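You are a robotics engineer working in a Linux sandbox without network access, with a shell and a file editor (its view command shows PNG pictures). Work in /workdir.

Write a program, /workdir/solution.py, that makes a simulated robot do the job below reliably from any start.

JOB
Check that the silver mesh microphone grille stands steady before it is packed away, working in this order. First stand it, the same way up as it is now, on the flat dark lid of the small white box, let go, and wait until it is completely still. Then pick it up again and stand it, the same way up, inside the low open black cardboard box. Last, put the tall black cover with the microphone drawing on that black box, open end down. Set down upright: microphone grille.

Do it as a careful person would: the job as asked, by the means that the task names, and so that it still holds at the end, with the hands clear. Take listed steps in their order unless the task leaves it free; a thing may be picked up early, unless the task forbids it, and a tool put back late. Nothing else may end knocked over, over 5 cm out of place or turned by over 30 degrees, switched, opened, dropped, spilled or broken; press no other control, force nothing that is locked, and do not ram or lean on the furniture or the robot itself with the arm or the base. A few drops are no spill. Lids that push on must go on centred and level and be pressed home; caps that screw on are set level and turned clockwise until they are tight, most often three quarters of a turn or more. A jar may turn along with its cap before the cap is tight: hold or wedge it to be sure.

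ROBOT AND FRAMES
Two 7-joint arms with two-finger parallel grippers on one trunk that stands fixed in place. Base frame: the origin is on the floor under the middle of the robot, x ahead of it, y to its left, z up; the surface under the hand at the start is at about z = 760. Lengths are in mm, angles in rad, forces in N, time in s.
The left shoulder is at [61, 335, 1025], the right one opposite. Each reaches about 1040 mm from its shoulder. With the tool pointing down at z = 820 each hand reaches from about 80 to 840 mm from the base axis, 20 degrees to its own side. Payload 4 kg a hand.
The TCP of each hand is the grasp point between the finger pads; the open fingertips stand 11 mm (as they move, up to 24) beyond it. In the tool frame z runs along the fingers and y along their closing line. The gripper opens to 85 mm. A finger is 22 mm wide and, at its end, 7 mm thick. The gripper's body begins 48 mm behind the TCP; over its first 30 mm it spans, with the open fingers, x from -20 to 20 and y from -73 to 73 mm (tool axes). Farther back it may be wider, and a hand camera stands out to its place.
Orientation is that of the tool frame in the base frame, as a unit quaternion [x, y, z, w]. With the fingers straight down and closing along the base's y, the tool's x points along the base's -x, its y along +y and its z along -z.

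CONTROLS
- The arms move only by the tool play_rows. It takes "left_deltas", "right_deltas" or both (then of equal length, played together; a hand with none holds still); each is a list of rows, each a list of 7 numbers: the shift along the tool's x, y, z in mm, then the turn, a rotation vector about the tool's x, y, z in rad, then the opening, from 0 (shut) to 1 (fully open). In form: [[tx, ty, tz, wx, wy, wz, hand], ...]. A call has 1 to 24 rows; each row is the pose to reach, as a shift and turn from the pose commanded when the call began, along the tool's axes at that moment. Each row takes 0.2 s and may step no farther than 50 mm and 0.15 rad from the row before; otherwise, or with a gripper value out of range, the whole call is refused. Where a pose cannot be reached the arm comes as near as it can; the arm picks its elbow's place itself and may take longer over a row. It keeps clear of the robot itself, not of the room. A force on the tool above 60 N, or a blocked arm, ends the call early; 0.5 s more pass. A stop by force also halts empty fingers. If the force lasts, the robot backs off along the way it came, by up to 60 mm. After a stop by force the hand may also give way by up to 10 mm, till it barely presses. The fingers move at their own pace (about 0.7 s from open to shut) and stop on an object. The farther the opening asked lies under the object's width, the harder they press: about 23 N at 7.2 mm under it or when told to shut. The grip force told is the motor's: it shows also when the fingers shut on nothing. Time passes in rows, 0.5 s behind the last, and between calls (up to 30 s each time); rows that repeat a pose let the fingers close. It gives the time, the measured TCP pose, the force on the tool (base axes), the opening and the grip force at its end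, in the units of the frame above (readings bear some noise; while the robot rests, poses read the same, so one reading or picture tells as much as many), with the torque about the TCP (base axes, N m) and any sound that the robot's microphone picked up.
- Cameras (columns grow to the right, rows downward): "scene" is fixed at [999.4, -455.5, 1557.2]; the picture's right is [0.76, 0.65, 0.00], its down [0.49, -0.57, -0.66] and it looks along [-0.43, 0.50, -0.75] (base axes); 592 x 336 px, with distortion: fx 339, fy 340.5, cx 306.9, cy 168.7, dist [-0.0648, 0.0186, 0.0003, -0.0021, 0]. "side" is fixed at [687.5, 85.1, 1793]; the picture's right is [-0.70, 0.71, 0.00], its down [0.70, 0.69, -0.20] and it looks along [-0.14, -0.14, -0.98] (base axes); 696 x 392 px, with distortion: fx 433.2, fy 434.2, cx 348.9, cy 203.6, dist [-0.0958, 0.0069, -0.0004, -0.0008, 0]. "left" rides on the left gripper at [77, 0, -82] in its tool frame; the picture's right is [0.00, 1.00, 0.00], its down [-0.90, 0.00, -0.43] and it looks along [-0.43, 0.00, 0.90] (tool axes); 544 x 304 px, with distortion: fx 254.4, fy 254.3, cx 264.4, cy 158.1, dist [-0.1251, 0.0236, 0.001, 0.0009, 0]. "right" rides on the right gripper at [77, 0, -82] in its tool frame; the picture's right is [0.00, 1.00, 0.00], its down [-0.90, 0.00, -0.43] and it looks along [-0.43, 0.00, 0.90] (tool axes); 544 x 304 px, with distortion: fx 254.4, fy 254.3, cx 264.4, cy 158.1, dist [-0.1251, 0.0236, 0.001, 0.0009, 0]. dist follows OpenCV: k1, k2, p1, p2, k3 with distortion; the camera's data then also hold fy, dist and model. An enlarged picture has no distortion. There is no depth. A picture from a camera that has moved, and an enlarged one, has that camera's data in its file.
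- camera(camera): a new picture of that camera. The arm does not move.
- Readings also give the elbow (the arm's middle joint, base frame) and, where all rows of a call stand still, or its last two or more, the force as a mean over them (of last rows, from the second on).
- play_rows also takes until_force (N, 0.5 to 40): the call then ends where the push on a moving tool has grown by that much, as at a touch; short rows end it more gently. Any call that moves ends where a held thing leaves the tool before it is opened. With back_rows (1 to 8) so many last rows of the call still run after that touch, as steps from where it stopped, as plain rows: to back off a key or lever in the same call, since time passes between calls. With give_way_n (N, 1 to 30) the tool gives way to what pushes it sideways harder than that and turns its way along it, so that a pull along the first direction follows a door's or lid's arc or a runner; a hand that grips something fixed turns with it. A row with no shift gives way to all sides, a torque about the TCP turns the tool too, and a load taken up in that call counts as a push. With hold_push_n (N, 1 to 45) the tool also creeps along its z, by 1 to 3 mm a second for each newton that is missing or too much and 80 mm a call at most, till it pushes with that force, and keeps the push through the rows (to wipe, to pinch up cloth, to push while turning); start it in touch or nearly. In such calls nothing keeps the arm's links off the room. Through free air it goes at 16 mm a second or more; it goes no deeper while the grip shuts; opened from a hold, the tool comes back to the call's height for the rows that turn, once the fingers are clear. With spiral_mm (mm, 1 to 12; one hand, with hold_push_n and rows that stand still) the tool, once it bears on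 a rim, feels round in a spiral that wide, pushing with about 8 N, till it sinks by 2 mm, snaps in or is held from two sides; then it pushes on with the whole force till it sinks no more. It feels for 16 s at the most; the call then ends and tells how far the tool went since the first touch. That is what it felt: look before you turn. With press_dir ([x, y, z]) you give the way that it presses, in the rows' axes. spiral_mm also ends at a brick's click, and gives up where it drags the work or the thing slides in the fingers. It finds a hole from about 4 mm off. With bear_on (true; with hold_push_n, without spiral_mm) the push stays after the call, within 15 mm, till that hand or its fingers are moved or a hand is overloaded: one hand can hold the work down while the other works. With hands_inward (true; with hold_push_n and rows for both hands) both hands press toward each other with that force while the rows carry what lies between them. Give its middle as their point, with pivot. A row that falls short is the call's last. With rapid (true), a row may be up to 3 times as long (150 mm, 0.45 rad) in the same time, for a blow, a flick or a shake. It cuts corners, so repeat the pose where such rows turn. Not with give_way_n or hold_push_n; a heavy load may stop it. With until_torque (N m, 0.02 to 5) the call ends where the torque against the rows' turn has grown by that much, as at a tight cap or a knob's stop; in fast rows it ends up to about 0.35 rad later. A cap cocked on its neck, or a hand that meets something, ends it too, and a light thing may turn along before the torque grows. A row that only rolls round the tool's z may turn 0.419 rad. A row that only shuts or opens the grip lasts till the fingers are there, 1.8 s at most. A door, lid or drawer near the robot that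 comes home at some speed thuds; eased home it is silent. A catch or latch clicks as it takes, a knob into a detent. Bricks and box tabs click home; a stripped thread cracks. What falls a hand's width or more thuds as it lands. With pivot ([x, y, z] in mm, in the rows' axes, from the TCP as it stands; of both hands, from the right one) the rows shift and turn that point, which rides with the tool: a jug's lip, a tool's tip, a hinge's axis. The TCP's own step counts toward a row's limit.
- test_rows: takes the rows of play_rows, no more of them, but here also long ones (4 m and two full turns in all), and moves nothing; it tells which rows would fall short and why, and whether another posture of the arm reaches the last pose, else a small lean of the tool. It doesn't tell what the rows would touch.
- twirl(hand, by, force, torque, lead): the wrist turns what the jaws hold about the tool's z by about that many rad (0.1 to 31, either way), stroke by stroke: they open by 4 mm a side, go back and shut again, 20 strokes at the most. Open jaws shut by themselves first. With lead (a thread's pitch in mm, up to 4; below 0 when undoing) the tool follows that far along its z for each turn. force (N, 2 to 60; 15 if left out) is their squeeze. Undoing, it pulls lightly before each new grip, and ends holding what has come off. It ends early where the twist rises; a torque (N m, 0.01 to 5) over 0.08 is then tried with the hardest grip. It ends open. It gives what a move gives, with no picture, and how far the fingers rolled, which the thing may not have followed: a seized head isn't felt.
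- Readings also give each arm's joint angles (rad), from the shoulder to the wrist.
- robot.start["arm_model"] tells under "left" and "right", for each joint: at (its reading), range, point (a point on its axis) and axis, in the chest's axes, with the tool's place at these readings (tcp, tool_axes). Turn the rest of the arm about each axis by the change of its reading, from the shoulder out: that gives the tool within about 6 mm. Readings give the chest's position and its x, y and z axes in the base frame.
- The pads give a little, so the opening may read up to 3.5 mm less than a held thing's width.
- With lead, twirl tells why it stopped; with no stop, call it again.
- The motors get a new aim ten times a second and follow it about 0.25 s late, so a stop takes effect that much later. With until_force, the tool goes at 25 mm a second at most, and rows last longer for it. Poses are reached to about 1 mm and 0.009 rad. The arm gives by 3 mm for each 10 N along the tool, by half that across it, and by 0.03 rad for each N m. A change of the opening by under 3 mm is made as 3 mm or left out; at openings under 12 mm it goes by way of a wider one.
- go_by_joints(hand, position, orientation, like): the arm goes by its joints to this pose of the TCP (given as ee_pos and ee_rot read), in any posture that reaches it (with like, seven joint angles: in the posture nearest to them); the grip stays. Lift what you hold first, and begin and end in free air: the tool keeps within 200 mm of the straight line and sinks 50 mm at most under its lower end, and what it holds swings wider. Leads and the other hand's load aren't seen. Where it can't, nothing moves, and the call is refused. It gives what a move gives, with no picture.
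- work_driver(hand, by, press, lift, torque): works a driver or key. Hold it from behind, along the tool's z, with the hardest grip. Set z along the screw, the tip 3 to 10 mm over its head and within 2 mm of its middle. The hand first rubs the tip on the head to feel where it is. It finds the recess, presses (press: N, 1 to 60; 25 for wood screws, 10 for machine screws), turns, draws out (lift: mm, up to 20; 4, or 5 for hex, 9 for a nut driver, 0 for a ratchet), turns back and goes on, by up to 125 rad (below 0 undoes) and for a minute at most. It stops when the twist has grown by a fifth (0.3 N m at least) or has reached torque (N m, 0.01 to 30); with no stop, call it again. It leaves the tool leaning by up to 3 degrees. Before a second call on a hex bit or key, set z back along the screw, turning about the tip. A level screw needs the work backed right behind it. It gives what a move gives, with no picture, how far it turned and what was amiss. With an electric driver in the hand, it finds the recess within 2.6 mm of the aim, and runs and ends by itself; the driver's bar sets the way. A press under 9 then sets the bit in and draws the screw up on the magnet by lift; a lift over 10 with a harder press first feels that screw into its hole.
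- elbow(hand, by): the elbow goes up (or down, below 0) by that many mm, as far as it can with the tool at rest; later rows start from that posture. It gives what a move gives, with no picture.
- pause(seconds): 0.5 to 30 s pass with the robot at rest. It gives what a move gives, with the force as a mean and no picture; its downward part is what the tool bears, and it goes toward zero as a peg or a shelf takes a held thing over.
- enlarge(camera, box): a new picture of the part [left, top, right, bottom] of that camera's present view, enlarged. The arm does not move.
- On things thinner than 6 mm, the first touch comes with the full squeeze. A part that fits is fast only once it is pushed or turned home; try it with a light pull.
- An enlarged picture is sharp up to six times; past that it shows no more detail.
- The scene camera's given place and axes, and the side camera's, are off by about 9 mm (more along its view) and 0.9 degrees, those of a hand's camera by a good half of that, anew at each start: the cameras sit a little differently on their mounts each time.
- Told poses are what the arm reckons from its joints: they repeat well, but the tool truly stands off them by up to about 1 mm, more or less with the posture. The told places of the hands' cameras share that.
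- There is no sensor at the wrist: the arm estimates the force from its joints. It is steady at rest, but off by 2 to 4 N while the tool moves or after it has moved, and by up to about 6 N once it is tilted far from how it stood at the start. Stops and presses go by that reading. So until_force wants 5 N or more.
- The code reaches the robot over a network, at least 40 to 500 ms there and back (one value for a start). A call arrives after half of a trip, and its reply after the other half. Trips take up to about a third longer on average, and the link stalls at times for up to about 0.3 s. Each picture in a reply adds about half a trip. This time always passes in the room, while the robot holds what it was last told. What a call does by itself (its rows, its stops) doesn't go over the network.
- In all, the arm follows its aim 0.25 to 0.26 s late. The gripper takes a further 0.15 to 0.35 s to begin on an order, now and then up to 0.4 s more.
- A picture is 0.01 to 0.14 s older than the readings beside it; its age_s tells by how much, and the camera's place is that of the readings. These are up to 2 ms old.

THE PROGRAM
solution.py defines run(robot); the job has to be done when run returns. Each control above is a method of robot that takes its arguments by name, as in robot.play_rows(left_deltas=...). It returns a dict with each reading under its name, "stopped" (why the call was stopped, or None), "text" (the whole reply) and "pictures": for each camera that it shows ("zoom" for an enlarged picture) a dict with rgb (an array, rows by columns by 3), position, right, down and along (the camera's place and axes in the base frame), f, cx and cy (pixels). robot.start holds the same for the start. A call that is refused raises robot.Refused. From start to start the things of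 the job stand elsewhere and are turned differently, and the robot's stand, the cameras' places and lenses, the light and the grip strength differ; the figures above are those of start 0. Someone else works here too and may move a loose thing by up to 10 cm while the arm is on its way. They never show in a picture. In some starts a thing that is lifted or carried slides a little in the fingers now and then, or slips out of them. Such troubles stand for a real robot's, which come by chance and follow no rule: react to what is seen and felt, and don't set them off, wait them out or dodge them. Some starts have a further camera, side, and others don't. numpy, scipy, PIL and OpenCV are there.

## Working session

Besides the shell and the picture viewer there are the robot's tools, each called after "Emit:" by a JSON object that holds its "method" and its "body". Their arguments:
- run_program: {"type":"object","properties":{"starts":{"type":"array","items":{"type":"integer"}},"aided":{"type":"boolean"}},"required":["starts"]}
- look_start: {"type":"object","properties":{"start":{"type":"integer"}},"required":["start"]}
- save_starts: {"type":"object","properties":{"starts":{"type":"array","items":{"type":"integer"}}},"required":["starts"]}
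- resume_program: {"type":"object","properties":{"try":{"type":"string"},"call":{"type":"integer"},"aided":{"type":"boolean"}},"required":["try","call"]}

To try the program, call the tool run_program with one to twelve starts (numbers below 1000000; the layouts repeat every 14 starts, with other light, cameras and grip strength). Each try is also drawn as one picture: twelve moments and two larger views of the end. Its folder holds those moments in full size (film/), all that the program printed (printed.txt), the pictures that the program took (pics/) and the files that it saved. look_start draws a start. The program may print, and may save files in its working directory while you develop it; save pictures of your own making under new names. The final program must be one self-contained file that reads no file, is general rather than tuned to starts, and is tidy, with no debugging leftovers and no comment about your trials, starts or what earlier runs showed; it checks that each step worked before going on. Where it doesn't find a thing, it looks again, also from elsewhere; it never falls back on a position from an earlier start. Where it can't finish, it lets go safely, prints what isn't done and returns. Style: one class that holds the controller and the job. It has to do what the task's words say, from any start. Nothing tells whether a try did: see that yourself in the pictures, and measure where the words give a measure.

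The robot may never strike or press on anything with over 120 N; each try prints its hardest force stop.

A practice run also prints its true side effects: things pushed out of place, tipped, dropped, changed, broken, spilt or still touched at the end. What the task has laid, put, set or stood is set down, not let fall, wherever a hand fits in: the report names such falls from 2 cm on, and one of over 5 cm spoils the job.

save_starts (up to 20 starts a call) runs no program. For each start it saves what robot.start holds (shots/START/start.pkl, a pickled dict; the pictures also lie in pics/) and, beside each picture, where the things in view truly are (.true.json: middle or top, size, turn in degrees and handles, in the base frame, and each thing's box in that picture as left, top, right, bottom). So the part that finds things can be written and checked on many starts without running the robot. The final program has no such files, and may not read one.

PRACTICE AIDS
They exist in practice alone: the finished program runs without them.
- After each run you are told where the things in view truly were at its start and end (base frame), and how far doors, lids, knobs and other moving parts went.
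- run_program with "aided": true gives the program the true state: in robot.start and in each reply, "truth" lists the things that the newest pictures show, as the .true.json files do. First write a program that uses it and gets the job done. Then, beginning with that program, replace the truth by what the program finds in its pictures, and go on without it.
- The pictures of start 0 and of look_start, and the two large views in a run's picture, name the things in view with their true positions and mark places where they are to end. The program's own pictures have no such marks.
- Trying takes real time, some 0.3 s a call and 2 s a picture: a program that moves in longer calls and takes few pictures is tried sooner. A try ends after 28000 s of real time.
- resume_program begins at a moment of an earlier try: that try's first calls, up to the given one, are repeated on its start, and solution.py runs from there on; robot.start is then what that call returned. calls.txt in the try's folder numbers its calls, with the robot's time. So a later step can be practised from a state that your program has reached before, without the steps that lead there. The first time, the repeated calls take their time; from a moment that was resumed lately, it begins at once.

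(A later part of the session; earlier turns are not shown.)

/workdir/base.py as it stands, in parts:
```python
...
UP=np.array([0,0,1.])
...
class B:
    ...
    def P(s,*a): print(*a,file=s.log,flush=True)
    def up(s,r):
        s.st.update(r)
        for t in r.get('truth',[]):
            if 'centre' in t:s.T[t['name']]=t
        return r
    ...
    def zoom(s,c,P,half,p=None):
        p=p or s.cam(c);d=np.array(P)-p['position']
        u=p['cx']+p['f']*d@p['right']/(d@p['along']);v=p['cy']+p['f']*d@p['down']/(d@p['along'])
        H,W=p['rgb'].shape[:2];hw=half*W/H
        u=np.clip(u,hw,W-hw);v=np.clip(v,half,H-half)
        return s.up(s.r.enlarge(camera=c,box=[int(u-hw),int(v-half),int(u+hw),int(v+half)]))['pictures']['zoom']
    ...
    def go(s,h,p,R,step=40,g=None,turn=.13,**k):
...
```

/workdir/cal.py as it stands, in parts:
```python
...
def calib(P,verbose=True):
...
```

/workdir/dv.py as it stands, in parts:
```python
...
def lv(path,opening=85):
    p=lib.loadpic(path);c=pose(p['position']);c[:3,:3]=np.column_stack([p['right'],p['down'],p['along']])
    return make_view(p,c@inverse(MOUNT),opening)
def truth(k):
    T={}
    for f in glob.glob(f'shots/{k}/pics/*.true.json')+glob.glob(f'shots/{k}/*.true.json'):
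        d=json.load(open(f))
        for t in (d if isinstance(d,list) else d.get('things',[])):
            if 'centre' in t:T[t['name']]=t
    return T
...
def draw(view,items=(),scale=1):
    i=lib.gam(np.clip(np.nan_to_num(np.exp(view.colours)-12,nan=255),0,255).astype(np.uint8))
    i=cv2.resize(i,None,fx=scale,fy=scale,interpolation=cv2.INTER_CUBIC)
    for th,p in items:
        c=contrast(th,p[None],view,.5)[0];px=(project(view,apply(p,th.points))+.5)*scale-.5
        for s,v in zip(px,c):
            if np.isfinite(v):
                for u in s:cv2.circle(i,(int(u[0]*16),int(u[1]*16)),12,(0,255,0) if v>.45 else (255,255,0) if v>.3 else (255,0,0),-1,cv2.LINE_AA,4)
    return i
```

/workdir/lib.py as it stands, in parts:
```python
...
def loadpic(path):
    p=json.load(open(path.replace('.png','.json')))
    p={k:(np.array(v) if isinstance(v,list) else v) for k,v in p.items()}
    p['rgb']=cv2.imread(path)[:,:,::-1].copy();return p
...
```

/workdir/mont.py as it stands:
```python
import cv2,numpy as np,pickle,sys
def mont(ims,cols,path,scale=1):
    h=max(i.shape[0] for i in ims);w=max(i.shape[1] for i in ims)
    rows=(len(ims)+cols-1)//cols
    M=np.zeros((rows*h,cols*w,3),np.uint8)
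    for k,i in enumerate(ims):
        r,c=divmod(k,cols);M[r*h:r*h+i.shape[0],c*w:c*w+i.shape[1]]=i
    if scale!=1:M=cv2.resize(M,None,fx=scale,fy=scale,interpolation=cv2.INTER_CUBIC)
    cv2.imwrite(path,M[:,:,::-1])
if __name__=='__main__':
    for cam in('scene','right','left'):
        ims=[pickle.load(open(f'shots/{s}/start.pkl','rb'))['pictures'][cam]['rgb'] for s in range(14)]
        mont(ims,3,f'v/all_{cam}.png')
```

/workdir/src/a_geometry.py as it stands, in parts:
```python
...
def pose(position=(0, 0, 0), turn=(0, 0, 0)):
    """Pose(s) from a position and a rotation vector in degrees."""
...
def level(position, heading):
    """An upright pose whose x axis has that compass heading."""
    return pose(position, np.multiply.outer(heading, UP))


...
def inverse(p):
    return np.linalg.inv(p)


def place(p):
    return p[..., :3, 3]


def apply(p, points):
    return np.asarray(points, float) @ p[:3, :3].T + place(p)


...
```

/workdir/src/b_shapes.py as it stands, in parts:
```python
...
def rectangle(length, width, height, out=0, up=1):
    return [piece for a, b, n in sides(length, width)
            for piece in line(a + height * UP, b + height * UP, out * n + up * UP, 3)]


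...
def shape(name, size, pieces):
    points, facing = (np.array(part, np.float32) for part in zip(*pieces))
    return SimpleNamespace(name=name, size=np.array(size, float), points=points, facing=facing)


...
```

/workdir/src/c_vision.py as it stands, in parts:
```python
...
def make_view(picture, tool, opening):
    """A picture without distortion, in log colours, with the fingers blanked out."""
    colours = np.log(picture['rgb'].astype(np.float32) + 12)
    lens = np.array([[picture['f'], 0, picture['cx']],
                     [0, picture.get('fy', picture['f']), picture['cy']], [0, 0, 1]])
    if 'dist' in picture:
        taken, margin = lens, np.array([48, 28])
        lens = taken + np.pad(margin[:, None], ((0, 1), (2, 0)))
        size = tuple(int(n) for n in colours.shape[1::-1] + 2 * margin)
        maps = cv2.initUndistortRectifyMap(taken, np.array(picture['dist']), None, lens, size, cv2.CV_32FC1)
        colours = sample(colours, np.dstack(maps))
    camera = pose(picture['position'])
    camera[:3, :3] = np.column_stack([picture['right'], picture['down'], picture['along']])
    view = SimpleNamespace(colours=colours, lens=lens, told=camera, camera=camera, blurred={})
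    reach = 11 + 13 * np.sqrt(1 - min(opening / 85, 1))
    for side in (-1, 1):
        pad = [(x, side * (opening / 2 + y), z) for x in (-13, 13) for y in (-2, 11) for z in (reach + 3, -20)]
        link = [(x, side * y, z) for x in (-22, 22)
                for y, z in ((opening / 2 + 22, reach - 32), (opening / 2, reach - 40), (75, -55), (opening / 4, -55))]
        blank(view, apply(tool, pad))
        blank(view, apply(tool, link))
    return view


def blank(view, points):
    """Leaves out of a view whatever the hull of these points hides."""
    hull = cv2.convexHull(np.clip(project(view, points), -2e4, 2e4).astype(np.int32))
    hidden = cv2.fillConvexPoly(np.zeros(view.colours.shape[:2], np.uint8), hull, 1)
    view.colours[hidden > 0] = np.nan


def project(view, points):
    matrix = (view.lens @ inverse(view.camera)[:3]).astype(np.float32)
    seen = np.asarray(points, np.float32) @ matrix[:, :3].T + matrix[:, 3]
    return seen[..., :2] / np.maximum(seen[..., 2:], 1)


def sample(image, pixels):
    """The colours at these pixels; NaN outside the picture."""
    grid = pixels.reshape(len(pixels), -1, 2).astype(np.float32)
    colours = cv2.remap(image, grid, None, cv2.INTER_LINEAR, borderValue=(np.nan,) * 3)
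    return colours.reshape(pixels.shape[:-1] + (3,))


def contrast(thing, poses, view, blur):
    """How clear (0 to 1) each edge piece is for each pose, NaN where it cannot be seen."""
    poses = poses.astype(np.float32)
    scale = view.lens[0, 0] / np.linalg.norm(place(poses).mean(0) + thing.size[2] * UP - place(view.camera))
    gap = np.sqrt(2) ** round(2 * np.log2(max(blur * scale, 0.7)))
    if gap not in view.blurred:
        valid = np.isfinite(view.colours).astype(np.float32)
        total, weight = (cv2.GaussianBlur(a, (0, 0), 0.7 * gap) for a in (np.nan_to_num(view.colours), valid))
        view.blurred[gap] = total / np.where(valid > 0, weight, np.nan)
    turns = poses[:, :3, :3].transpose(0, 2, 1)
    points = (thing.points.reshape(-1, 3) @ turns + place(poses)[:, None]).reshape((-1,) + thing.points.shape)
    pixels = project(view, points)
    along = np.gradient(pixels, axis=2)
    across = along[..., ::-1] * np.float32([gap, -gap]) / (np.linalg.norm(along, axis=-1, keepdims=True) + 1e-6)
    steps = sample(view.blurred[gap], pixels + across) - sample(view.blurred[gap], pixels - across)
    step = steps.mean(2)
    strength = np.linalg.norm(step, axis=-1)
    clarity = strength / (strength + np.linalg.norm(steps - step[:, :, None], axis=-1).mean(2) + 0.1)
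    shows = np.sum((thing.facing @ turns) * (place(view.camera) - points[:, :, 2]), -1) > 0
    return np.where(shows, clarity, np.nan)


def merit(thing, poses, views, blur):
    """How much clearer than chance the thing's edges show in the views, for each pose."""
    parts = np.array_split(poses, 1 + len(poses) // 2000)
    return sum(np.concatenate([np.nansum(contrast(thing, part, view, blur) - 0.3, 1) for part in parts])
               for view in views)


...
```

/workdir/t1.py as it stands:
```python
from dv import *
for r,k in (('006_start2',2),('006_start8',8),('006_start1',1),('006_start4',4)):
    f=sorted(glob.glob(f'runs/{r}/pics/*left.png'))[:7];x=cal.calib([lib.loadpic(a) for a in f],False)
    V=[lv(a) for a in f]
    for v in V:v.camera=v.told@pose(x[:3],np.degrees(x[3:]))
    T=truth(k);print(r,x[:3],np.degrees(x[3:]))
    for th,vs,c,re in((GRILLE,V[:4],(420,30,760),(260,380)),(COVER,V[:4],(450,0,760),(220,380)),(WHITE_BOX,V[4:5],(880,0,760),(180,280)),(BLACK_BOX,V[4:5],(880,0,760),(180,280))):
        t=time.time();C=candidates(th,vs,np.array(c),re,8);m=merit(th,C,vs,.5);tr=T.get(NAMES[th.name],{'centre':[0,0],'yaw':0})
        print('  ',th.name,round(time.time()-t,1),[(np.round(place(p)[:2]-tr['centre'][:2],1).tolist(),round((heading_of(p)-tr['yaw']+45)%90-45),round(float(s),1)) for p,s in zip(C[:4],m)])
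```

```bash
cd /workdir; cat > t2.py <<'EOF'
from dv import *
ims=[]
for r,k in (('006_start2',2),('006_start8',8),('006_start1',1),('006_start4',4),('004_start0',0)):
    fs=sorted(glob.glob(f'runs/{r}/pics/*left.png'))[:7];x=cal.calib([lib.loadpic(a) for a in fs],False)
    fs+=sorted(glob.glob(f'runs/{r}/pics/*zoom.png'))[:1]
    V=[lv(a) for a in fs]
    for v in V:v.camera=v.told@pose(x[:3],np.degrees(x[3:]))
    T=truth(k);b=np.array(T['microphone box']['centre'][:2]+[760.]);w=level(b+(-25,-93,0),-112);c=T['microphone box lid'];c=level(c['centre'][:2]+[760],c['yaw']+90);b=level(b,-25)
    print(r)
    for v in V:
        g=v.colours.mean(2);m=np.nanmedian(g)
        f=lambda p,q:np.round(float(sample(cv2.blur(v.colours,(3,3)),project(v,apply(p,[q]))[None]).mean()-m),2)
        print('   med',round(m,2),'cover',f(c,(0,0,126)),f(c,(40,0,126)),'lid',f(w,(0,0,51)),'wall',f(w,(-20,-42,25)),'box',f(b,(0,0,50)),f(b,(40,0,50)),f(b,(-40,0,50)))
    if k in(2,4):
        W=shape('w',(102,87,51),rectangle(102,87,51)+rectangle(98,83,0,1,-.1))
        ims+=[draw(V[i],[(W,w),(BLACK_BOX,b)],s)[y:y+420,x0:x0+700] for i,s,y,x0 in((4,4,250,850),(5,2.5,300,450))]
mont(ims,2,'v/a.png')
EOF
python t2.py
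```

```text
006_start2
   med 4.45 cover nan nan lid nan wall nan box nan nan nan
   med 4.35 cover nan nan lid nan wall 0.82 box nan nan -1.24
   med 4.1 cover nan nan lid nan wall nan box nan nan nan
   med 4.44 cover nan nan lid nan wall nan box nan nan nan
   med 3.83 cover nan nan lid nan wall nan box nan nan nan
   med 3.86 cover nan nan lid nan wall nan box nan nan nan
   med 3.98 cover nan nan lid nan wall nan box nan nan nan
   med 4.25 cover nan nan lid 0.04 wall 1.13 box -0.62 -0.83 -0.66
006_start8
   med 4.54 cover nan nan lid nan wall nan box nan nan nan
   med 4.35 cover nan nan lid nan wall nan box nan nan nan
   med 4.17 cover nan nan lid nan wall nan box -1.34 -0.67 -1.35
   med 4.47 cover nan nan lid nan wall nan box nan nan nan
   med 4.06 cover nan nan lid nan wall nan box nan nan nan
   med 4.0 cover nan nan lid nan wall nan box nan nan nan
   med 4.08 cover nan nan lid nan wall nan box nan nan nan
   med 4.38 cover nan nan lid 0.09 wall 1.14 box -0.58 -0.87 -0.6
006_start1
   med 4.39 cover nan nan lid nan wall nan box nan nan nan
   med 4.41 cover nan nan lid nan wall nan box nan nan nan
   med 4.17 cover nan nan lid nan wall nan box nan nan nan
   med 4.54 cover nan -0.83 lid nan wall nan box nan nan nan
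   med 3.99 cover -0.2 nan lid nan wall nan box nan nan nan
   med 3.97 cover nan nan lid nan wall nan box nan nan nan
   med 4.01 cover nan nan lid nan wall nan box nan nan nan
   med 4.47 cover nan nan lid 0.07 wall 1.11 box -0.61 -0.8 -0.57
006_start4
   med 4.37 cover nan nan lid nan wall nan box nan nan nan
   med 4.33 cover nan nan lid nan wall nan box nan nan nan
   med 4.12 cover nan nan lid nan wall nan box nan nan nan
   med 4.56 cover -0.78 nan lid nan wall nan box nan nan nan
   med 3.94 cover nan nan lid nan wall nan box nan nan nan
   med 3.91 cover nan nan lid nan wall nan box nan nan nan
   med 3.94 cover nan nan lid nan wall nan box nan nan nan
   med 4.34 cover nan nan lid 0.04 wall 1.0 box -0.63 -0.87 -0.72
004_start0
   med 4.57 cover nan nan lid nan wall nan box nan nan nan
   med 4.4 cover nan nan lid nan wall 0.84 box nan nan -1.33
   med 4.34 cover nan nan lid nan wall nan box nan nan nan
   med 4.43 cover nan nan lid nan wall nan box nan nan nan
   med 4.15 cover nan nan lid nan wall nan box nan nan nan
   med 4.12 cover nan nan lid nan wall nan box nan nan nan
   med 4.23 cover nan nan lid nan wall nan box nan nan nan
   med 4.48 cover nan nan lid nan wall nan box nan nan nan
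```

View /workdir/v/a.png

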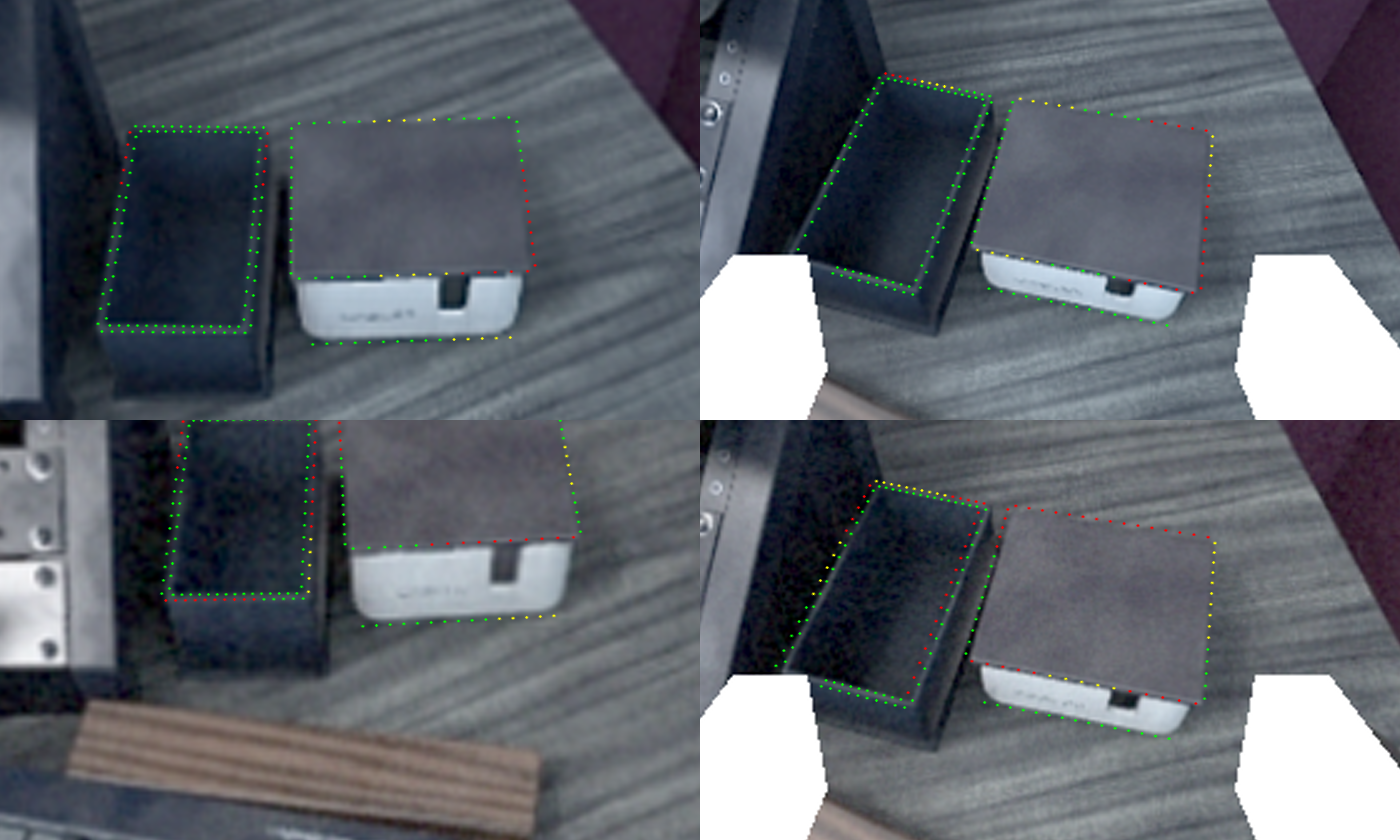

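```bash
cd /workdir; sed -i 's/cv2.blur(v.colours,(3,3))/cv2.GaussianBlur(v.colours,(3,3),0)/; s/m=np.nanmedian(g)/m=np.nanpercentile(g,75)/' t2.py; python t2.py | grep -v "cover nan nan lid nan wall nan box nan nan nan"
```

```text
006_start2
   med 4.68 cover -0.93 -0.79 lid nan wall nan box -1.53 -1.17 -1.51
   med 4.56 cover -0.86 nan lid nan wall 0.61 box nan nan -1.46
   med 4.42 cover -0.64 -0.52 lid -0.45 wall 0.63 box -1.58 -1.03 -1.49
   med 4.66 cover -0.94 -0.84 lid nan wall nan box nan nan nan
   med 4.22 cover nan nan lid -0.23 wall 0.85 box -1.28 -0.9 -1.19
   med 4.26 cover nan nan lid -0.11 wall 0.93 box -1.32 -1.05 -1.48
   med 4.31 cover nan nan lid -0.17 wall 0.89 box -0.89 -0.97 -0.88
   med 4.44 cover nan nan lid -0.15 wall 0.94 box -0.81 -1.03 -0.86
006_start8
   med 4.73 cover nan -0.84 lid -0.54 wall 0.52 box nan nan -1.65
   med 4.57 cover -0.66 -0.59 lid nan wall nan box nan nan nan
   med 4.49 cover -0.47 -0.4 lid -0.36 wall 0.73 box -1.67 -0.99 -1.68
   med 4.75 cover -0.92 -0.87 lid nan wall nan box nan nan nan
   med 4.43 cover nan nan lid -0.18 wall 0.86 box -1.41 -0.92 -1.31
   med 4.4 cover nan nan lid -0.08 wall 0.92 box -1.5 -1.13 -1.58
   med 4.46 cover nan nan lid -0.17 wall 0.86 box -0.87 -1.13 -0.89
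   med 4.61 cover nan nan lid -0.14 wall 0.91 box -0.81 -1.09 -0.83
006_start1
   med 4.66 cover -1.06 -1.03 lid nan wall 0.47 box -1.57 -1.12 -1.56
   med 4.45 cover -0.91 -0.87 lid nan wall 0.67 box -1.57 -1.01 -1.46
   med 4.74 cover nan -1.02 lid nan wall nan box nan nan nan
   med 4.39 cover -0.6 -0.6 lid -0.31 wall 0.85 box -1.37 -0.93 -1.14
   med 4.36 cover nan nan lid -0.11 wall 1.02 box -1.47 -1.01 -1.56
   med 4.36 cover nan nan lid -0.17 wall 0.96 box -0.85 -1.03 -0.81
   med 4.68 cover nan nan lid -0.14 wall 0.9 box -0.81 -1.0 -0.77
006_start4
   med 4.59 cover -1.03 -0.97 lid nan wall nan box -1.53 nan -1.76
   med 4.45 cover -0.8 -0.63 lid nan wall 0.72 box -1.48 nan -1.47
   med 4.76 cover -0.98 -0.93 lid nan wall nan box nan nan nan
   med 4.31 cover -0.65 nan lid -0.3 wall 0.82 box -1.47 -0.93 -1.24
   med 4.3 cover nan nan lid -0.11 wall 0.89 box -1.41 -1.17 -1.56
   med 4.26 cover nan nan lid -0.2 wall 0.72 box -0.95 -1.11 -0.97
   med 4.54 cover nan nan lid -0.16 wall 0.82 box -0.83 -1.07 -0.92
004_start0
   med 4.83 cover -1.03 -1.1 lid nan wall 0.45 box -1.67 -1.13 -1.55
   med 4.61 cover nan nan lid nan wall 0.63 box nan nan -1.54
   med 4.63 cover -0.8 -0.89 lid nan wall nan box nan nan -1.52
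   med 4.75 cover -0.9 -0.98 lid nan wall nan box nan nan nan
   med 4.51 cover nan nan lid -0.27 wall 0.86 box -1.36 -0.88 -1.21
   med 4.51 cover nan nan lid -0.14 wall 0.95 box -1.43 -0.94 -1.4
   med 4.47 cover -0.73 -0.8 lid nan wall nan box nan nan nan
```

```bash
cd /workdir; cat > src/b_shapes.py <<'EOF'


# ---------------------------------------------------------------- shapes
# A shape is a set of short edge pieces and of spots of known tone (log brightness, against that
# of the desk), each with the direction from which it can be seen.  Its origin is the middle of
# its foot, and x runs along its longer side.

ALONG_PIECE = np.linspace(0.1, 0.9, 5)
BLACK, DARK, GREY, WHITE = (-3, -0.6), (-1.6, -0.3), (-0.7, 0.2), (0.35, 2)


def sides(length, width):
    """(first corner, second corner, outward direction) for the four sides of a rectangle."""
    corners = np.array([(1, -1, 0), (1, 1, 0), (-1, 1, 0), (-1, -1, 0)]) * (length / 2, width / 2, 0)
    outward = np.array([(1, 0, 0), (0, 1, 0), (-1, 0, 0), (0, -1, 0)])
    return zip(corners, np.roll(corners, -1, 0), outward)


def line(a, b, facing, pieces):
    return [(a + np.outer((i + ALONG_PIECE) / pieces, b - a), facing) for i in range(pieces)]


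def rectangle(length, width, height, out=0, up=1):
    return [piece for a, b, n in sides(length, width)
            for piece in line(a + height * UP, b + height * UP, out * n + up * UP, 3)]


def uprights(length, width, height):
    return [piece for a, b, n in sides(length, width) for corner in (a, b)
            for piece in line(corner, corner + height * UP, n, 2)]


def circle(radius, height, out=0, up=1):
    angles = (np.arange(12)[:, None] + ALONG_PIECE) * np.pi / 6
    spokes = np.stack([np.cos(angles), np.sin(angles), 0 * angles], -1)
    return [(radius * s + height * UP, out * s[2] + up * UP) for s in spokes]


def top_spots(length, width, height, tone):
    return [((x * length, y * width, height), UP, tone) for x in (-0.38, 0, 0.38) for y in (-0.33, 0, 0.33)]


def wall_spots(length, width, height, tone):
    return [(a + part * (b - a) + height * UP, n - 0.35 * UP, tone)
            for a, b, n in sides(length, width) for part in (0.15, 0.38, 0.62, 0.85)]


def shape(name, size, pieces, spots=()):
    edges, edge_facing = (np.array(part) for part in zip(*pieces))
    spots, spot_facing, tones = (np.reshape([spot[i] for spot in spots], (-1, n)) for i, n in enumerate((3, 3, 2)))
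    return SimpleNamespace(name=name, size=np.array(size, float), round=size[0] == size[1], edges=edges,
                           edge_facing=edge_facing, spots=spots, spot_facing=spot_facing, tones=tones)


GRILLE = shape('grille', (48, 48, 55),
               circle(16.1, 55) + circle(14, 55) + circle(14, 48, -1, -0.2)
               + circle(16.1, 48, 1, -0.2) + circle(24, 24, 1, 0.3))
WHITE_BOX = shape('white box', (102, 87, 51),
                  rectangle(102, 87, 51) + rectangle(90, 78, 0, 1, -0.35),
                  top_spots(102, 87, 51, GREY) + wall_spots(96, 81, 18, WHITE))
BLACK_BOX = shape('black box', (112, 62, 50),
                  rectangle(112, 62, 50) + rectangle(106, 56, 50),
                  top_spots(106, 56, 50, BLACK))
COVER = shape('cover', (120, 70, 126),
              rectangle(120, 70, 126) + rectangle(120, 70, 0, 1, -0.1) + uprights(120, 70, 126),
              top_spots(120, 70, 126, DARK))
EOF
python - <<'EOF'
s=open('/workdir/src/c_vision.py').read()
i=s.index('def project(')
s=s[:i]+'''def project(view, points):
    seen = apply(inverse(view.camera), points) @ view.lens.T
    return seen[..., :2] / np.maximum(seen[..., 2:], 1)


def project_all(view, poses, points):
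    """Columns and rows (2 x points x poses) at which a thing's points show, for many poses."""
    matrices = (view.lens @ inverse(view.camera)[:3] @ poses).transpose(1, 2, 0).astype(np.float32)
    seen = np.c_[points, np.ones(len(points))].astype(np.float32) @ matrices
    return seen[:2] / np.maximum(seen[2], 1)


def faces_camera(view, poses, points, facing):
    cameras = np.einsum('nji,nj->in', poses[:, :3, :3], place(view.camera) - place(poses))
    return facing @ cameras > np.sum(facing * points, 1, keepdims=True)


def sample(image, pixels):
    """The colours at these columns and rows; NaN outside the picture."""
    return cv2.remap(image, pixels[0], pixels[1], cv2.INTER_LINEAR, borderValue=(np.nan,) * 3)


def blurred(view, sigma):
    if sigma not in view.blurred:
        valid = np.isfinite(view.colours).astype(np.float32)
        total, weight = (cv2.GaussianBlur(a, (0, 0), sigma) for a in (np.nan_to_num(view.colours), valid))
        view.blurred[sigma] = total / np.where(valid > 0, weight, np.nan)
    return view.blurred[sigma]


def clarity(thing, poses, view, blur):
    """How clear (0 to 1) each edge piece is at each pose; NaN where it cannot be seen."""
    distance = np.linalg.norm(place(poses).mean(0) + thing.size[2] * UP - place(view.camera))
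    gap = 2 ** (round(2 * np.log2(max(blur * view.lens[0, 0] / distance, 0.7))) / 2)
    pieces, count = thing.edges.shape[:2]
    pixels = project_all(view, poses, thing.edges.reshape(-1, 3))
    dx, dy = pixels[:, count - 1::count] - pixels[:, ::count]
    across = np.repeat(np.stack([dy, -dx]) * (gap / (np.hypot(dx, dy) + 1e-6)), count, 1)
    image = blurred(view, 0.7 * gap)
    steps = (sample(image, pixels + across) - sample(image, pixels - across)).reshape(pieces, count, -1, 3)
    size = lambda colour: np.sqrt(np.einsum('...i,...i', colour, colour))
    step = steps.mean(1)
    strength, scatter = size(step), size(steps - step[:, None]).mean(1)
    shows = faces_camera(view, poses, thing.edges[:, count // 2], thing.edge_facing)
    return np.where(shows, strength / (strength + scatter + 0.1), np.nan)


def off_tone(thing, poses, view):
    """How far (0 to 1) each spot is from its tone at each pose; NaN where it cannot be seen."""
    tone = sample(blurred(view, 1.0), project_all(view, poses, thing.spots)).mean(-1) - view.desk_tone
    miss = np.maximum(thing.tones[:, :1] - tone, tone - thing.tones[:, 1:])
    return np.where(faces_camera(view, poses, thing.spots, thing.spot_facing), np.clip(4 * miss, 0, 1), np.nan)


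def total(measure, poses, views):
    parts = np.array_split(poses, 1 + len(poses) // 500)
    return sum(np.concatenate([np.nansum(measure(part, view), 0) for part in parts]) for view in views)


def edge_merit(thing, poses, views, blur=0.5):
    return total(lambda part, view: clarity(thing, part, view, blur) - 0.3, poses, views)


def tone_merit(thing, poses, views):
    if not len(thing.spots):
        return np.zeros(len(poses))
    return total(lambda part, view: 0.25 - off_tone(thing, part, view), poses, views)


def refine(thing, guess, views, freedom, blur=0.5):
    """The pose near a guess that fits best.  Freedom is how far off the guess may be, as shifts
    and turns in the thing's own axes about the middle of its top."""
    random = np.random.default_rng(0)
    top = pose(thing.size[2] * UP)
    moved = lambda change: guess @ top @ pose(change[..., :3], change[..., 3:]) @ inverse(top)
    best, spread = np.zeros(6), np.array(freedom, float)
    count = 60 * np.count_nonzero(spread)
    for size in np.r_[np.geomspace(max(spread[:3].max() / 2, blur), blur, 7), blur, blur]:
        changes = best + random.normal(size=(count, 6)) * spread
        elite = changes[np.argsort(-edge_merit(thing, moved(changes), views, size))[:count // 10]]
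        best, spread = elite.mean(0), 0.45 * spread + 0.55 * elite.std(0)
    return moved(best)


def candidates(thing, views, centre, reach, count):
    """The most promising upright poses within reach (x, y) of a centre, best first."""
    step = 3 if thing.round else 6
    x, y, heading = np.meshgrid(*(np.arange(-r, r + 1, step) for r in reach), 0 if thing.round else np.arange(-90, 90, 10))
    poses = level(centre + np.c_[x.ravel(), y.ravel(), 0 * x.ravel()], heading.ravel())
    scores = tone_merit(thing, poses, views)
    if len(thing.spots):
        likely = np.argsort(-scores)[:len(poses) // 10]
        poses, scores = poses[likely], scores[likely]
    scores += edge_merit(thing, poses, views, 0.55 * step)
    found = []
    for _ in range(count):
        best = poses[np.argmax(scores)]
        scores[np.linalg.norm(place(poses) - place(best), axis=1) < 2.5 * step] = -np.inf
        found.append(refine(thing, best, views, (step / 2, step / 2, 0, 0, 0, 0 if thing.round else 5)))
    found = np.array(found)
    return found[np.argsort(-edge_merit(thing, found, views) - tone_merit(thing, found, views))]
'''
s=s.replace("sample(colours, np.dstack(maps))","sample(colours, maps)")
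s=s.replace("""        blank(view, apply(tool, link))
""","""        blank(view, apply(tool, link))
    view.desk_tone = np.nanpercentile(view.colours.mean(2), 75)
""")
open('/workdir/src/c_vision.py','w').write(s)
s=open('/workdir/dv.py').read()
s=s.replace("contrast(th,p[None],view,.5)[0]","clarity(th,p[None],view,.5)[:,0]").replace("th.points","th.edges")
open('/workdir/dv.py','w').write(s)
s=open('/workdir/t1.py').read()
s=s.replace("m=merit(th,C,vs,.5)","m=edge_merit(th,C,vs)+tone_merit(th,C,vs)")
open('/workdir/t1.py','w').write(s)
EOF
python t1.py
```

```text
006_start2 [ 1.38 -2.48  0.37] [-0.63  0.11 -0.22]
   grille 1.6 [([0.4, 0.3], -7, 30.6), ([434.4, -120.7], -7, 22.6), ([425.2, -113.9], -7, 19.1), ([419.8, -161.8], -7, 17.3)]
   cover 0.9 [([1.0, 1.1], -1, 41.3), ([1.0, 1.0], -1, 41.3), ([1.0, 1.1], -1, 41.3), ([-31.5, -14.6], -1, 18.5)]
   white box 0.2 [([-0.6, 2.0], -1, 7.6), ([9.7, 5.5], 2, 6.4), ([3.0, -7.9], 0, 5.3), ([-27.1, 351.8], -16, 4.4)]
   black box 0.1 [([-0.3, 1.0], 0, 11.4), ([125.7, 128.4], -1, 8.3), ([119.1, 116.1], -1, 7.4), ([158.5, 182.1], -3, 6.7)]
006_start8 [ 5.   -0.2  -4.51] [ 0.73  0.3  -0.39]
   grille 1.6 [([0.3, -0.1], 18, 56.8), ([243.1, -160.9], 18, 14.9), ([202.3, -342.8], 18, 14.6), ([227.2, -174.7], 18, 13.4)]
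   cover 0.9 [([-0.7, 0.4], 0, 42.1), ([-0.7, 0.4], 0, 42.0), ([-21.7, -28.3], 0, 22.0), ([-29.3, -3.8], 1, 14.2)]
   white box 0.2 [([0.1, 1.3], -2, 7.9), ([2.0, -7.2], -2, 5.7), ([10.8, 10.8], 1, 5.6), ([-55.2, 273.0], -13, 4.5)]
   black box 0.1 [([-1.0, 1.5], 0, 11.5), ([-28.6, 14.6], 0, 8.3), ([20.9, 7.0], 14, 8.0), ([-42.5, 20.3], 16, 7.4)]
006_start1 [ 3.82  2.12 -0.32] [-0.22  0.11  0.54]
   grille 1.5 [([-0.8, 0.5], 17, 53.7), ([346.8, 22.3], 17, 22.1), ([341.9, -57.9], 17, 22.0), ([342.0, -61.4], 17, 21.3)]
   cover 0.9 [([-0.3, 1.6], 0, 24.6), ([47.1, 482.3], -5, 8.0), ([56.6, 451.1], -4, 7.8), ([56.6, 451.1], -4, 7.7)]
   white box 0.2 [([-3.8, 2.7], -1, 7.6), ([6.1, 9.3], 2, 6.0), ([-0.2, -6.7], -1, 5.6), ([-69.0, 261.6], -4, 3.9)]
   black box 0.1 [([-3.8, 1.8], 0, 12.2), ([-33.5, 12.0], 1, 8.6), ([5.5, 29.4], 7, 7.9), ([126.8, 118.5], -2, 7.8)]
006_start4 [ 2.07  3.12 11.28] [-0.59 -0.22  0.12]
   grille 1.5 [([1.2, 0.4], -25, 65.1), ([297.6, -26.4], -25, 13.2), ([128.0, 279.2], -25, 12.5), ([79.2, 278.6], -25, 12.1)]
   cover 0.8 [([-1.5, 1.1], 1, 27.1), ([-34.1, -11.1], 1, 15.0), ([-15.8, 9.5], -1, 8.5), ([-16.1, 34.3], 5, 7.4)]
   white box 0.2 [([-2.0, -0.2], -1, 6.7), ([9.1, 5.8], 4, 6.4), ([-116.4, 183.2], -16, 5.5), ([-3.6, -19.1], -3, 4.7)]
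   black box 0.1 [([-2.1, -0.6], 0, 10.2), ([24.4, -1.9], 2, 7.4), ([12.8, 26.1], 8, 7.2), ([-37.2, 14.1], 3, 6.9)]
```

```bash
cd /workdir; cat > exp9.py <<'EOF'
def run(robot):
    b=B(robot);L='left';A=attitude
    np.set_printoptions(precision=2)
    p,R=b.pose(L)
    b.go(L,p+UP*110,R,step=25)
    R=A(-25,55);p=np.array([850,20,960.]);b.go(L,p,R)
    rng=np.random.default_rng(1)
    def err(p,R):
        q,M=b.pose(L);return q-p,np.degrees(Rot.from_matrix(M@R.T).as_rotvec())
    def send(base,p,R,n=2,hold=0):
        p0,R0=base;d=np.r_[R0.T@(p-p0),Rot.from_matrix(R0.T@R).as_rotvec()]
        b.up(robot.play_rows(left_deltas=[[*map(float,d*min(1,(i+1)/n)),1.] for i in range(n+hold)]))
    b.P('measured base + corrections')
    for k in range(5):
        q=p+rng.uniform(-12,12,3);send(b.pose(L),q,R,4);o=[*err(q,R)]
        for j in range(3):send(b.pose(L),q,R,1);o+=[err(q,R)[0]]
        b.P(*o,err(q,R)[1])
    b.P('commanded base')
    cmd=(q,R)
    for k in range(8):
        q=p+rng.uniform(-12,12,3);send(cmd,q,R,4);cmd=(q,R);b.P(*err(q,R))
    b.P('commanded base, hold')
    for k in range(6):
        q=p+rng.uniform(-12,12,3);send(cmd,q,R,4,5);cmd=(q,R);b.P(*err(q,R))
    b.P('zero rows')
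    for k in range(3):send(cmd,q,R,3);b.P(*err(q,R))
    b.P(robot.test_rows(left_deltas=[[0,0,100,0,0,0,1],[0,0,500,0,0,0,1],[0,0,0,0,0,0,1]]))
    b.P(robot.test_rows(left_deltas=[[0,0,10,0,0,0,1]]))
EOF
cat base.py exp9.py > solution.py
```

```text
(no output)
```

Emit:
{"method": "resume_program", "body": {"try": "006_start2", "call": 69}}

```text
start 2: the program ran to its end; ended at 137 s after 41 calls; force stops 0; side effects: none; picture: runs/009_start2/film.png
truly, at the start (base frame, mm): microphone grille middle [247.0, 193.0, 787.0], turned 7.0 degrees; cable box lid middle [868.0, -88.0, 807.0], turned -112.0 degrees; microphone box top [893.0, 5.0, 764.0], turned -115.0 degrees; microphone box lid middle [496.0, -96.0, 823.0], turned 71.0 degrees; microphone box middle [893.0, 5.0, 785.0], turned -115.0 degrees; music keyboard cord middle [621.0, -87.0, 768.0]; top c piano key middle [662.0, 46.0, 783.0], turned to -0.0 degrees (shut 0.0, open 4.0); high b piano key middle [671.0, 63.0, 783.0], turned to -0.0 degrees (shut 0.0, open 4.0); high a sharp piano key middle [697.0, 58.0, 787.0], turned to -0.0 degrees (shut 0.0, open 4.0); high a piano key middle [681.0, 83.0, 783.0], turned to -0.0 degrees (shut 0.0, open 4.0); high g sharp piano key middle [710.0, 75.0, 787.0], turned to -0.0 degrees (shut 0.0, open 4.0); high g piano key middle [693.0, 100.0, 783.0], turned to -0.0 degrees (shut 0.0, open 4.0); sticky note middle [834.0, 301.0, 1002.0], turned -112.0 degrees; high f sharp piano key middle [722.0, 91.0, 787.0], turned to -0.0 degrees (shut 0.0, open 4.0); high f piano key middle [709.0, 114.0, 783.0], turned to -0.0 degrees (shut 0.0, open 4.0)
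truly, at the end (base frame, mm): microphone grille middle [880.0, 10.0, 791.0], turned 116.0 degrees; cable box lid middle [868.0, -88.0, 807.0], turned -112.0 degrees; microphone box top [893.0, 5.0, 764.0], turned -115.0 degrees; microphone box lid middle [496.0, -96.0, 823.0], turned 71.0 degrees; microphone box middle [893.0, 5.0, 785.0], turned -115.0 degrees; remote mute button middle [947.0, 70.0, 921.0], slid to -0.0 (shut 0.0, open 1.0); remote control middle [949.0, 74.0, 915.0], turned -116.0 degrees; rack power switch middle [919.0, 121.0, 837.0], turned to 11.0 degrees (shut -11.0, open 11.0); wooden palm rest middle [773.0, 31.0, 770.0], turned -124.0 degrees; jack adapter middle [891.0, 151.0, 807.0], turned -115.0 degrees; cable box middle [868.0, -88.0, 783.0], turned -112.0 degrees; high f sharp piano key middle [722.0, 91.0, 787.0], turned to -0.0 degrees (shut 0.0, open 4.0); high g sharp piano key middle [710.0, 75.0, 787.0], turned to -0.0 degrees (shut 0.0, open 4.0); high d sharp piano key middle [746.0, 124.0, 787.0], turned to -0.0 degrees (shut 0.0, open 4.0); high a sharp piano key middle [697.0, 58.0, 787.0], turned to -0.0 degrees (shut 0.0, open 4.0); high c sharp piano key middle [758.0, 141.0, 787.0], turned to -0.0 degrees (shut 0.0, open 4.0)
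truly, parts that move: top c piano key turns from 0 (shut) to 4 (open) degrees: -0 at the start, -0 to -0 on the way, -0 at the end; high b piano key turns from 0 (shut) to 4 (open) degrees: -0 at the start, -0 to -0 on the way, -0 at the end; high a sharp piano key turns from 0 (shut) to 4 (open) degrees: -0 at the start, -0 to -0 on the way, -0 at the end; high a piano key turns from 0 (shut) to 4 (open) degrees: -0 at the start, -0 to -0 on the way, -0 at the end; high g sharp piano key turns from 0 (shut) to 4 (open) degrees: -0 at the start, -0 to -0 on the way, -0 at the end; high g piano key turns from 0 (shut) to 4 (open) degrees: -0 at the start, -0 to -0 on the way, -0 at the end; high f sharp piano key turns from 0 (shut) to 4 (open) degrees: -0 at the start, -0 to -0 on the way, -0 at the end; high f piano key turns from 0 (shut) to 4 (open) degrees: -0 at the start, -0 to -0 on the way, -0 at the end
```

```bash
cd /workdir; cat runs/009_start2/log.txt | cut -c1-900
```

```text
l 83.5 [460. -83. 981.] e [ 0.3 -0.9  0.8] 0.0  F [-0.6, 0.4, -0.2] w 85.2 q [ 0.45  0.65 -0.97  2.03 -1.3  -1.14  0.98] el 1362 
l 86.4 [850.  20. 960.] e [ 0.3  0.9 -0.6] 0.4  F [-0.3, -0.9, 1.0] w 85.2 q [-0.01  1.03 -0.81  1.19 -1.61 -0.4   2.16] el 1247 
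measured base + corrections
[-0.58 -0.31 -0.36] [-0.09 -0.16  0.09] [ 0.72 -0.11  0.74] [-0.68  0.89 -0.76] [0.02 0.09 0.54] [-0.33  0.21  0.2 ]
[ 0.63 -0.58  1.24] [ 0.34 -0.1   0.05] [-0.27 -0.08 -0.96] [-0.07  0.32 -0.56] [-0.17  0.02  0.54] [ 0.31 -0.04 -0.38]
[ 0.04 -0.12 -0.19] [-0.09 -0.16  0.09] [-0.16 -0.42  0.11] [-0.26 -0.02  0.01] [0.94 0.58 0.41] [-0.05  0.25 -0.05]
[-0.56 -0.38 -0.52] [-0.19  0.13 -0.12] [0.04 0.32 0.28] [ 0.14  0.32 -0.22] [-0.06 -0.08 -0.12] [-0.09  0.1  -0.07]
[-0.41 -0.42  0.32] [ 0.09 -0.25  0.47] [-0.11 -0.22 -0.48] [-0.01  0.18  0.02] [-0.11 -0.32  0.32] [-0.05  0.25 -0.05]
commanded base
[ 0.12  0.08 -0.07] [-0.05  0.25 -0.05]
[0.12 0.1  0.89] [-0.09  0.1  -0.07]
[ 0.77 -0.34  0.46] [-0.05  0.25 -0.05]
[0.22 0.11 0.21] [-0.05  0.25 -0.05]
[ 0.55 -0.36  0.62] [-0.05  0.25 -0.05]
[-0.09 -0.28  0.44] [-0.05  0.25 -0.05]
[0.16 0.19 0.78] [-0.1   0.26 -0.21]
[0.45 0.11 0.18] [-0.05  0.25 -0.05]
commanded base, hold
[0.7  0.41 0.14] [-0.05  0.25 -0.05]
[ 0.57 -0.34  0.04] [-0.1   0.26 -0.21]
[ 0.57 -0.36  0.23] [-0.05  0.25 -0.05]
[ 0.45 -0.17 -0.2 ] [-0.05  0.25 -0.05]
[ 0.41 -0.1   0.44] [-0.1   0.26 -0.21]
[ 0.51 -0.26  0.07] [-0.05  0.25 -0.05]
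zero rows
[ 0.51 -0.26  0.17] [-0.05  0.25 -0.05]
[ 0.51 -0.26  0.17] [-0.05  0.25 -0.05]
[ 0.51 -0.26  0.17] [-0.05  0.25 -0.05]
{'stopped': None, 'text': 'left hand would fall short: row 2, 3 (row 2: joint 7 at its end (1 is at the shoulder); short by 330.0 mm and 0.0 rad; another posture of the arm reaches the last pose)', 'left hand would fall short': 'row 2, 3 (row 2: joint 7 at its end (1 is at the shoulder); short by 330.0 mm and 0.0 rad; another posture of the arm reaches the last pose)', 'pictures': {}}
{'stopped': None, 'text': 'every row is in reach', 'every row is in reach': '', 'pictures': {}}
```

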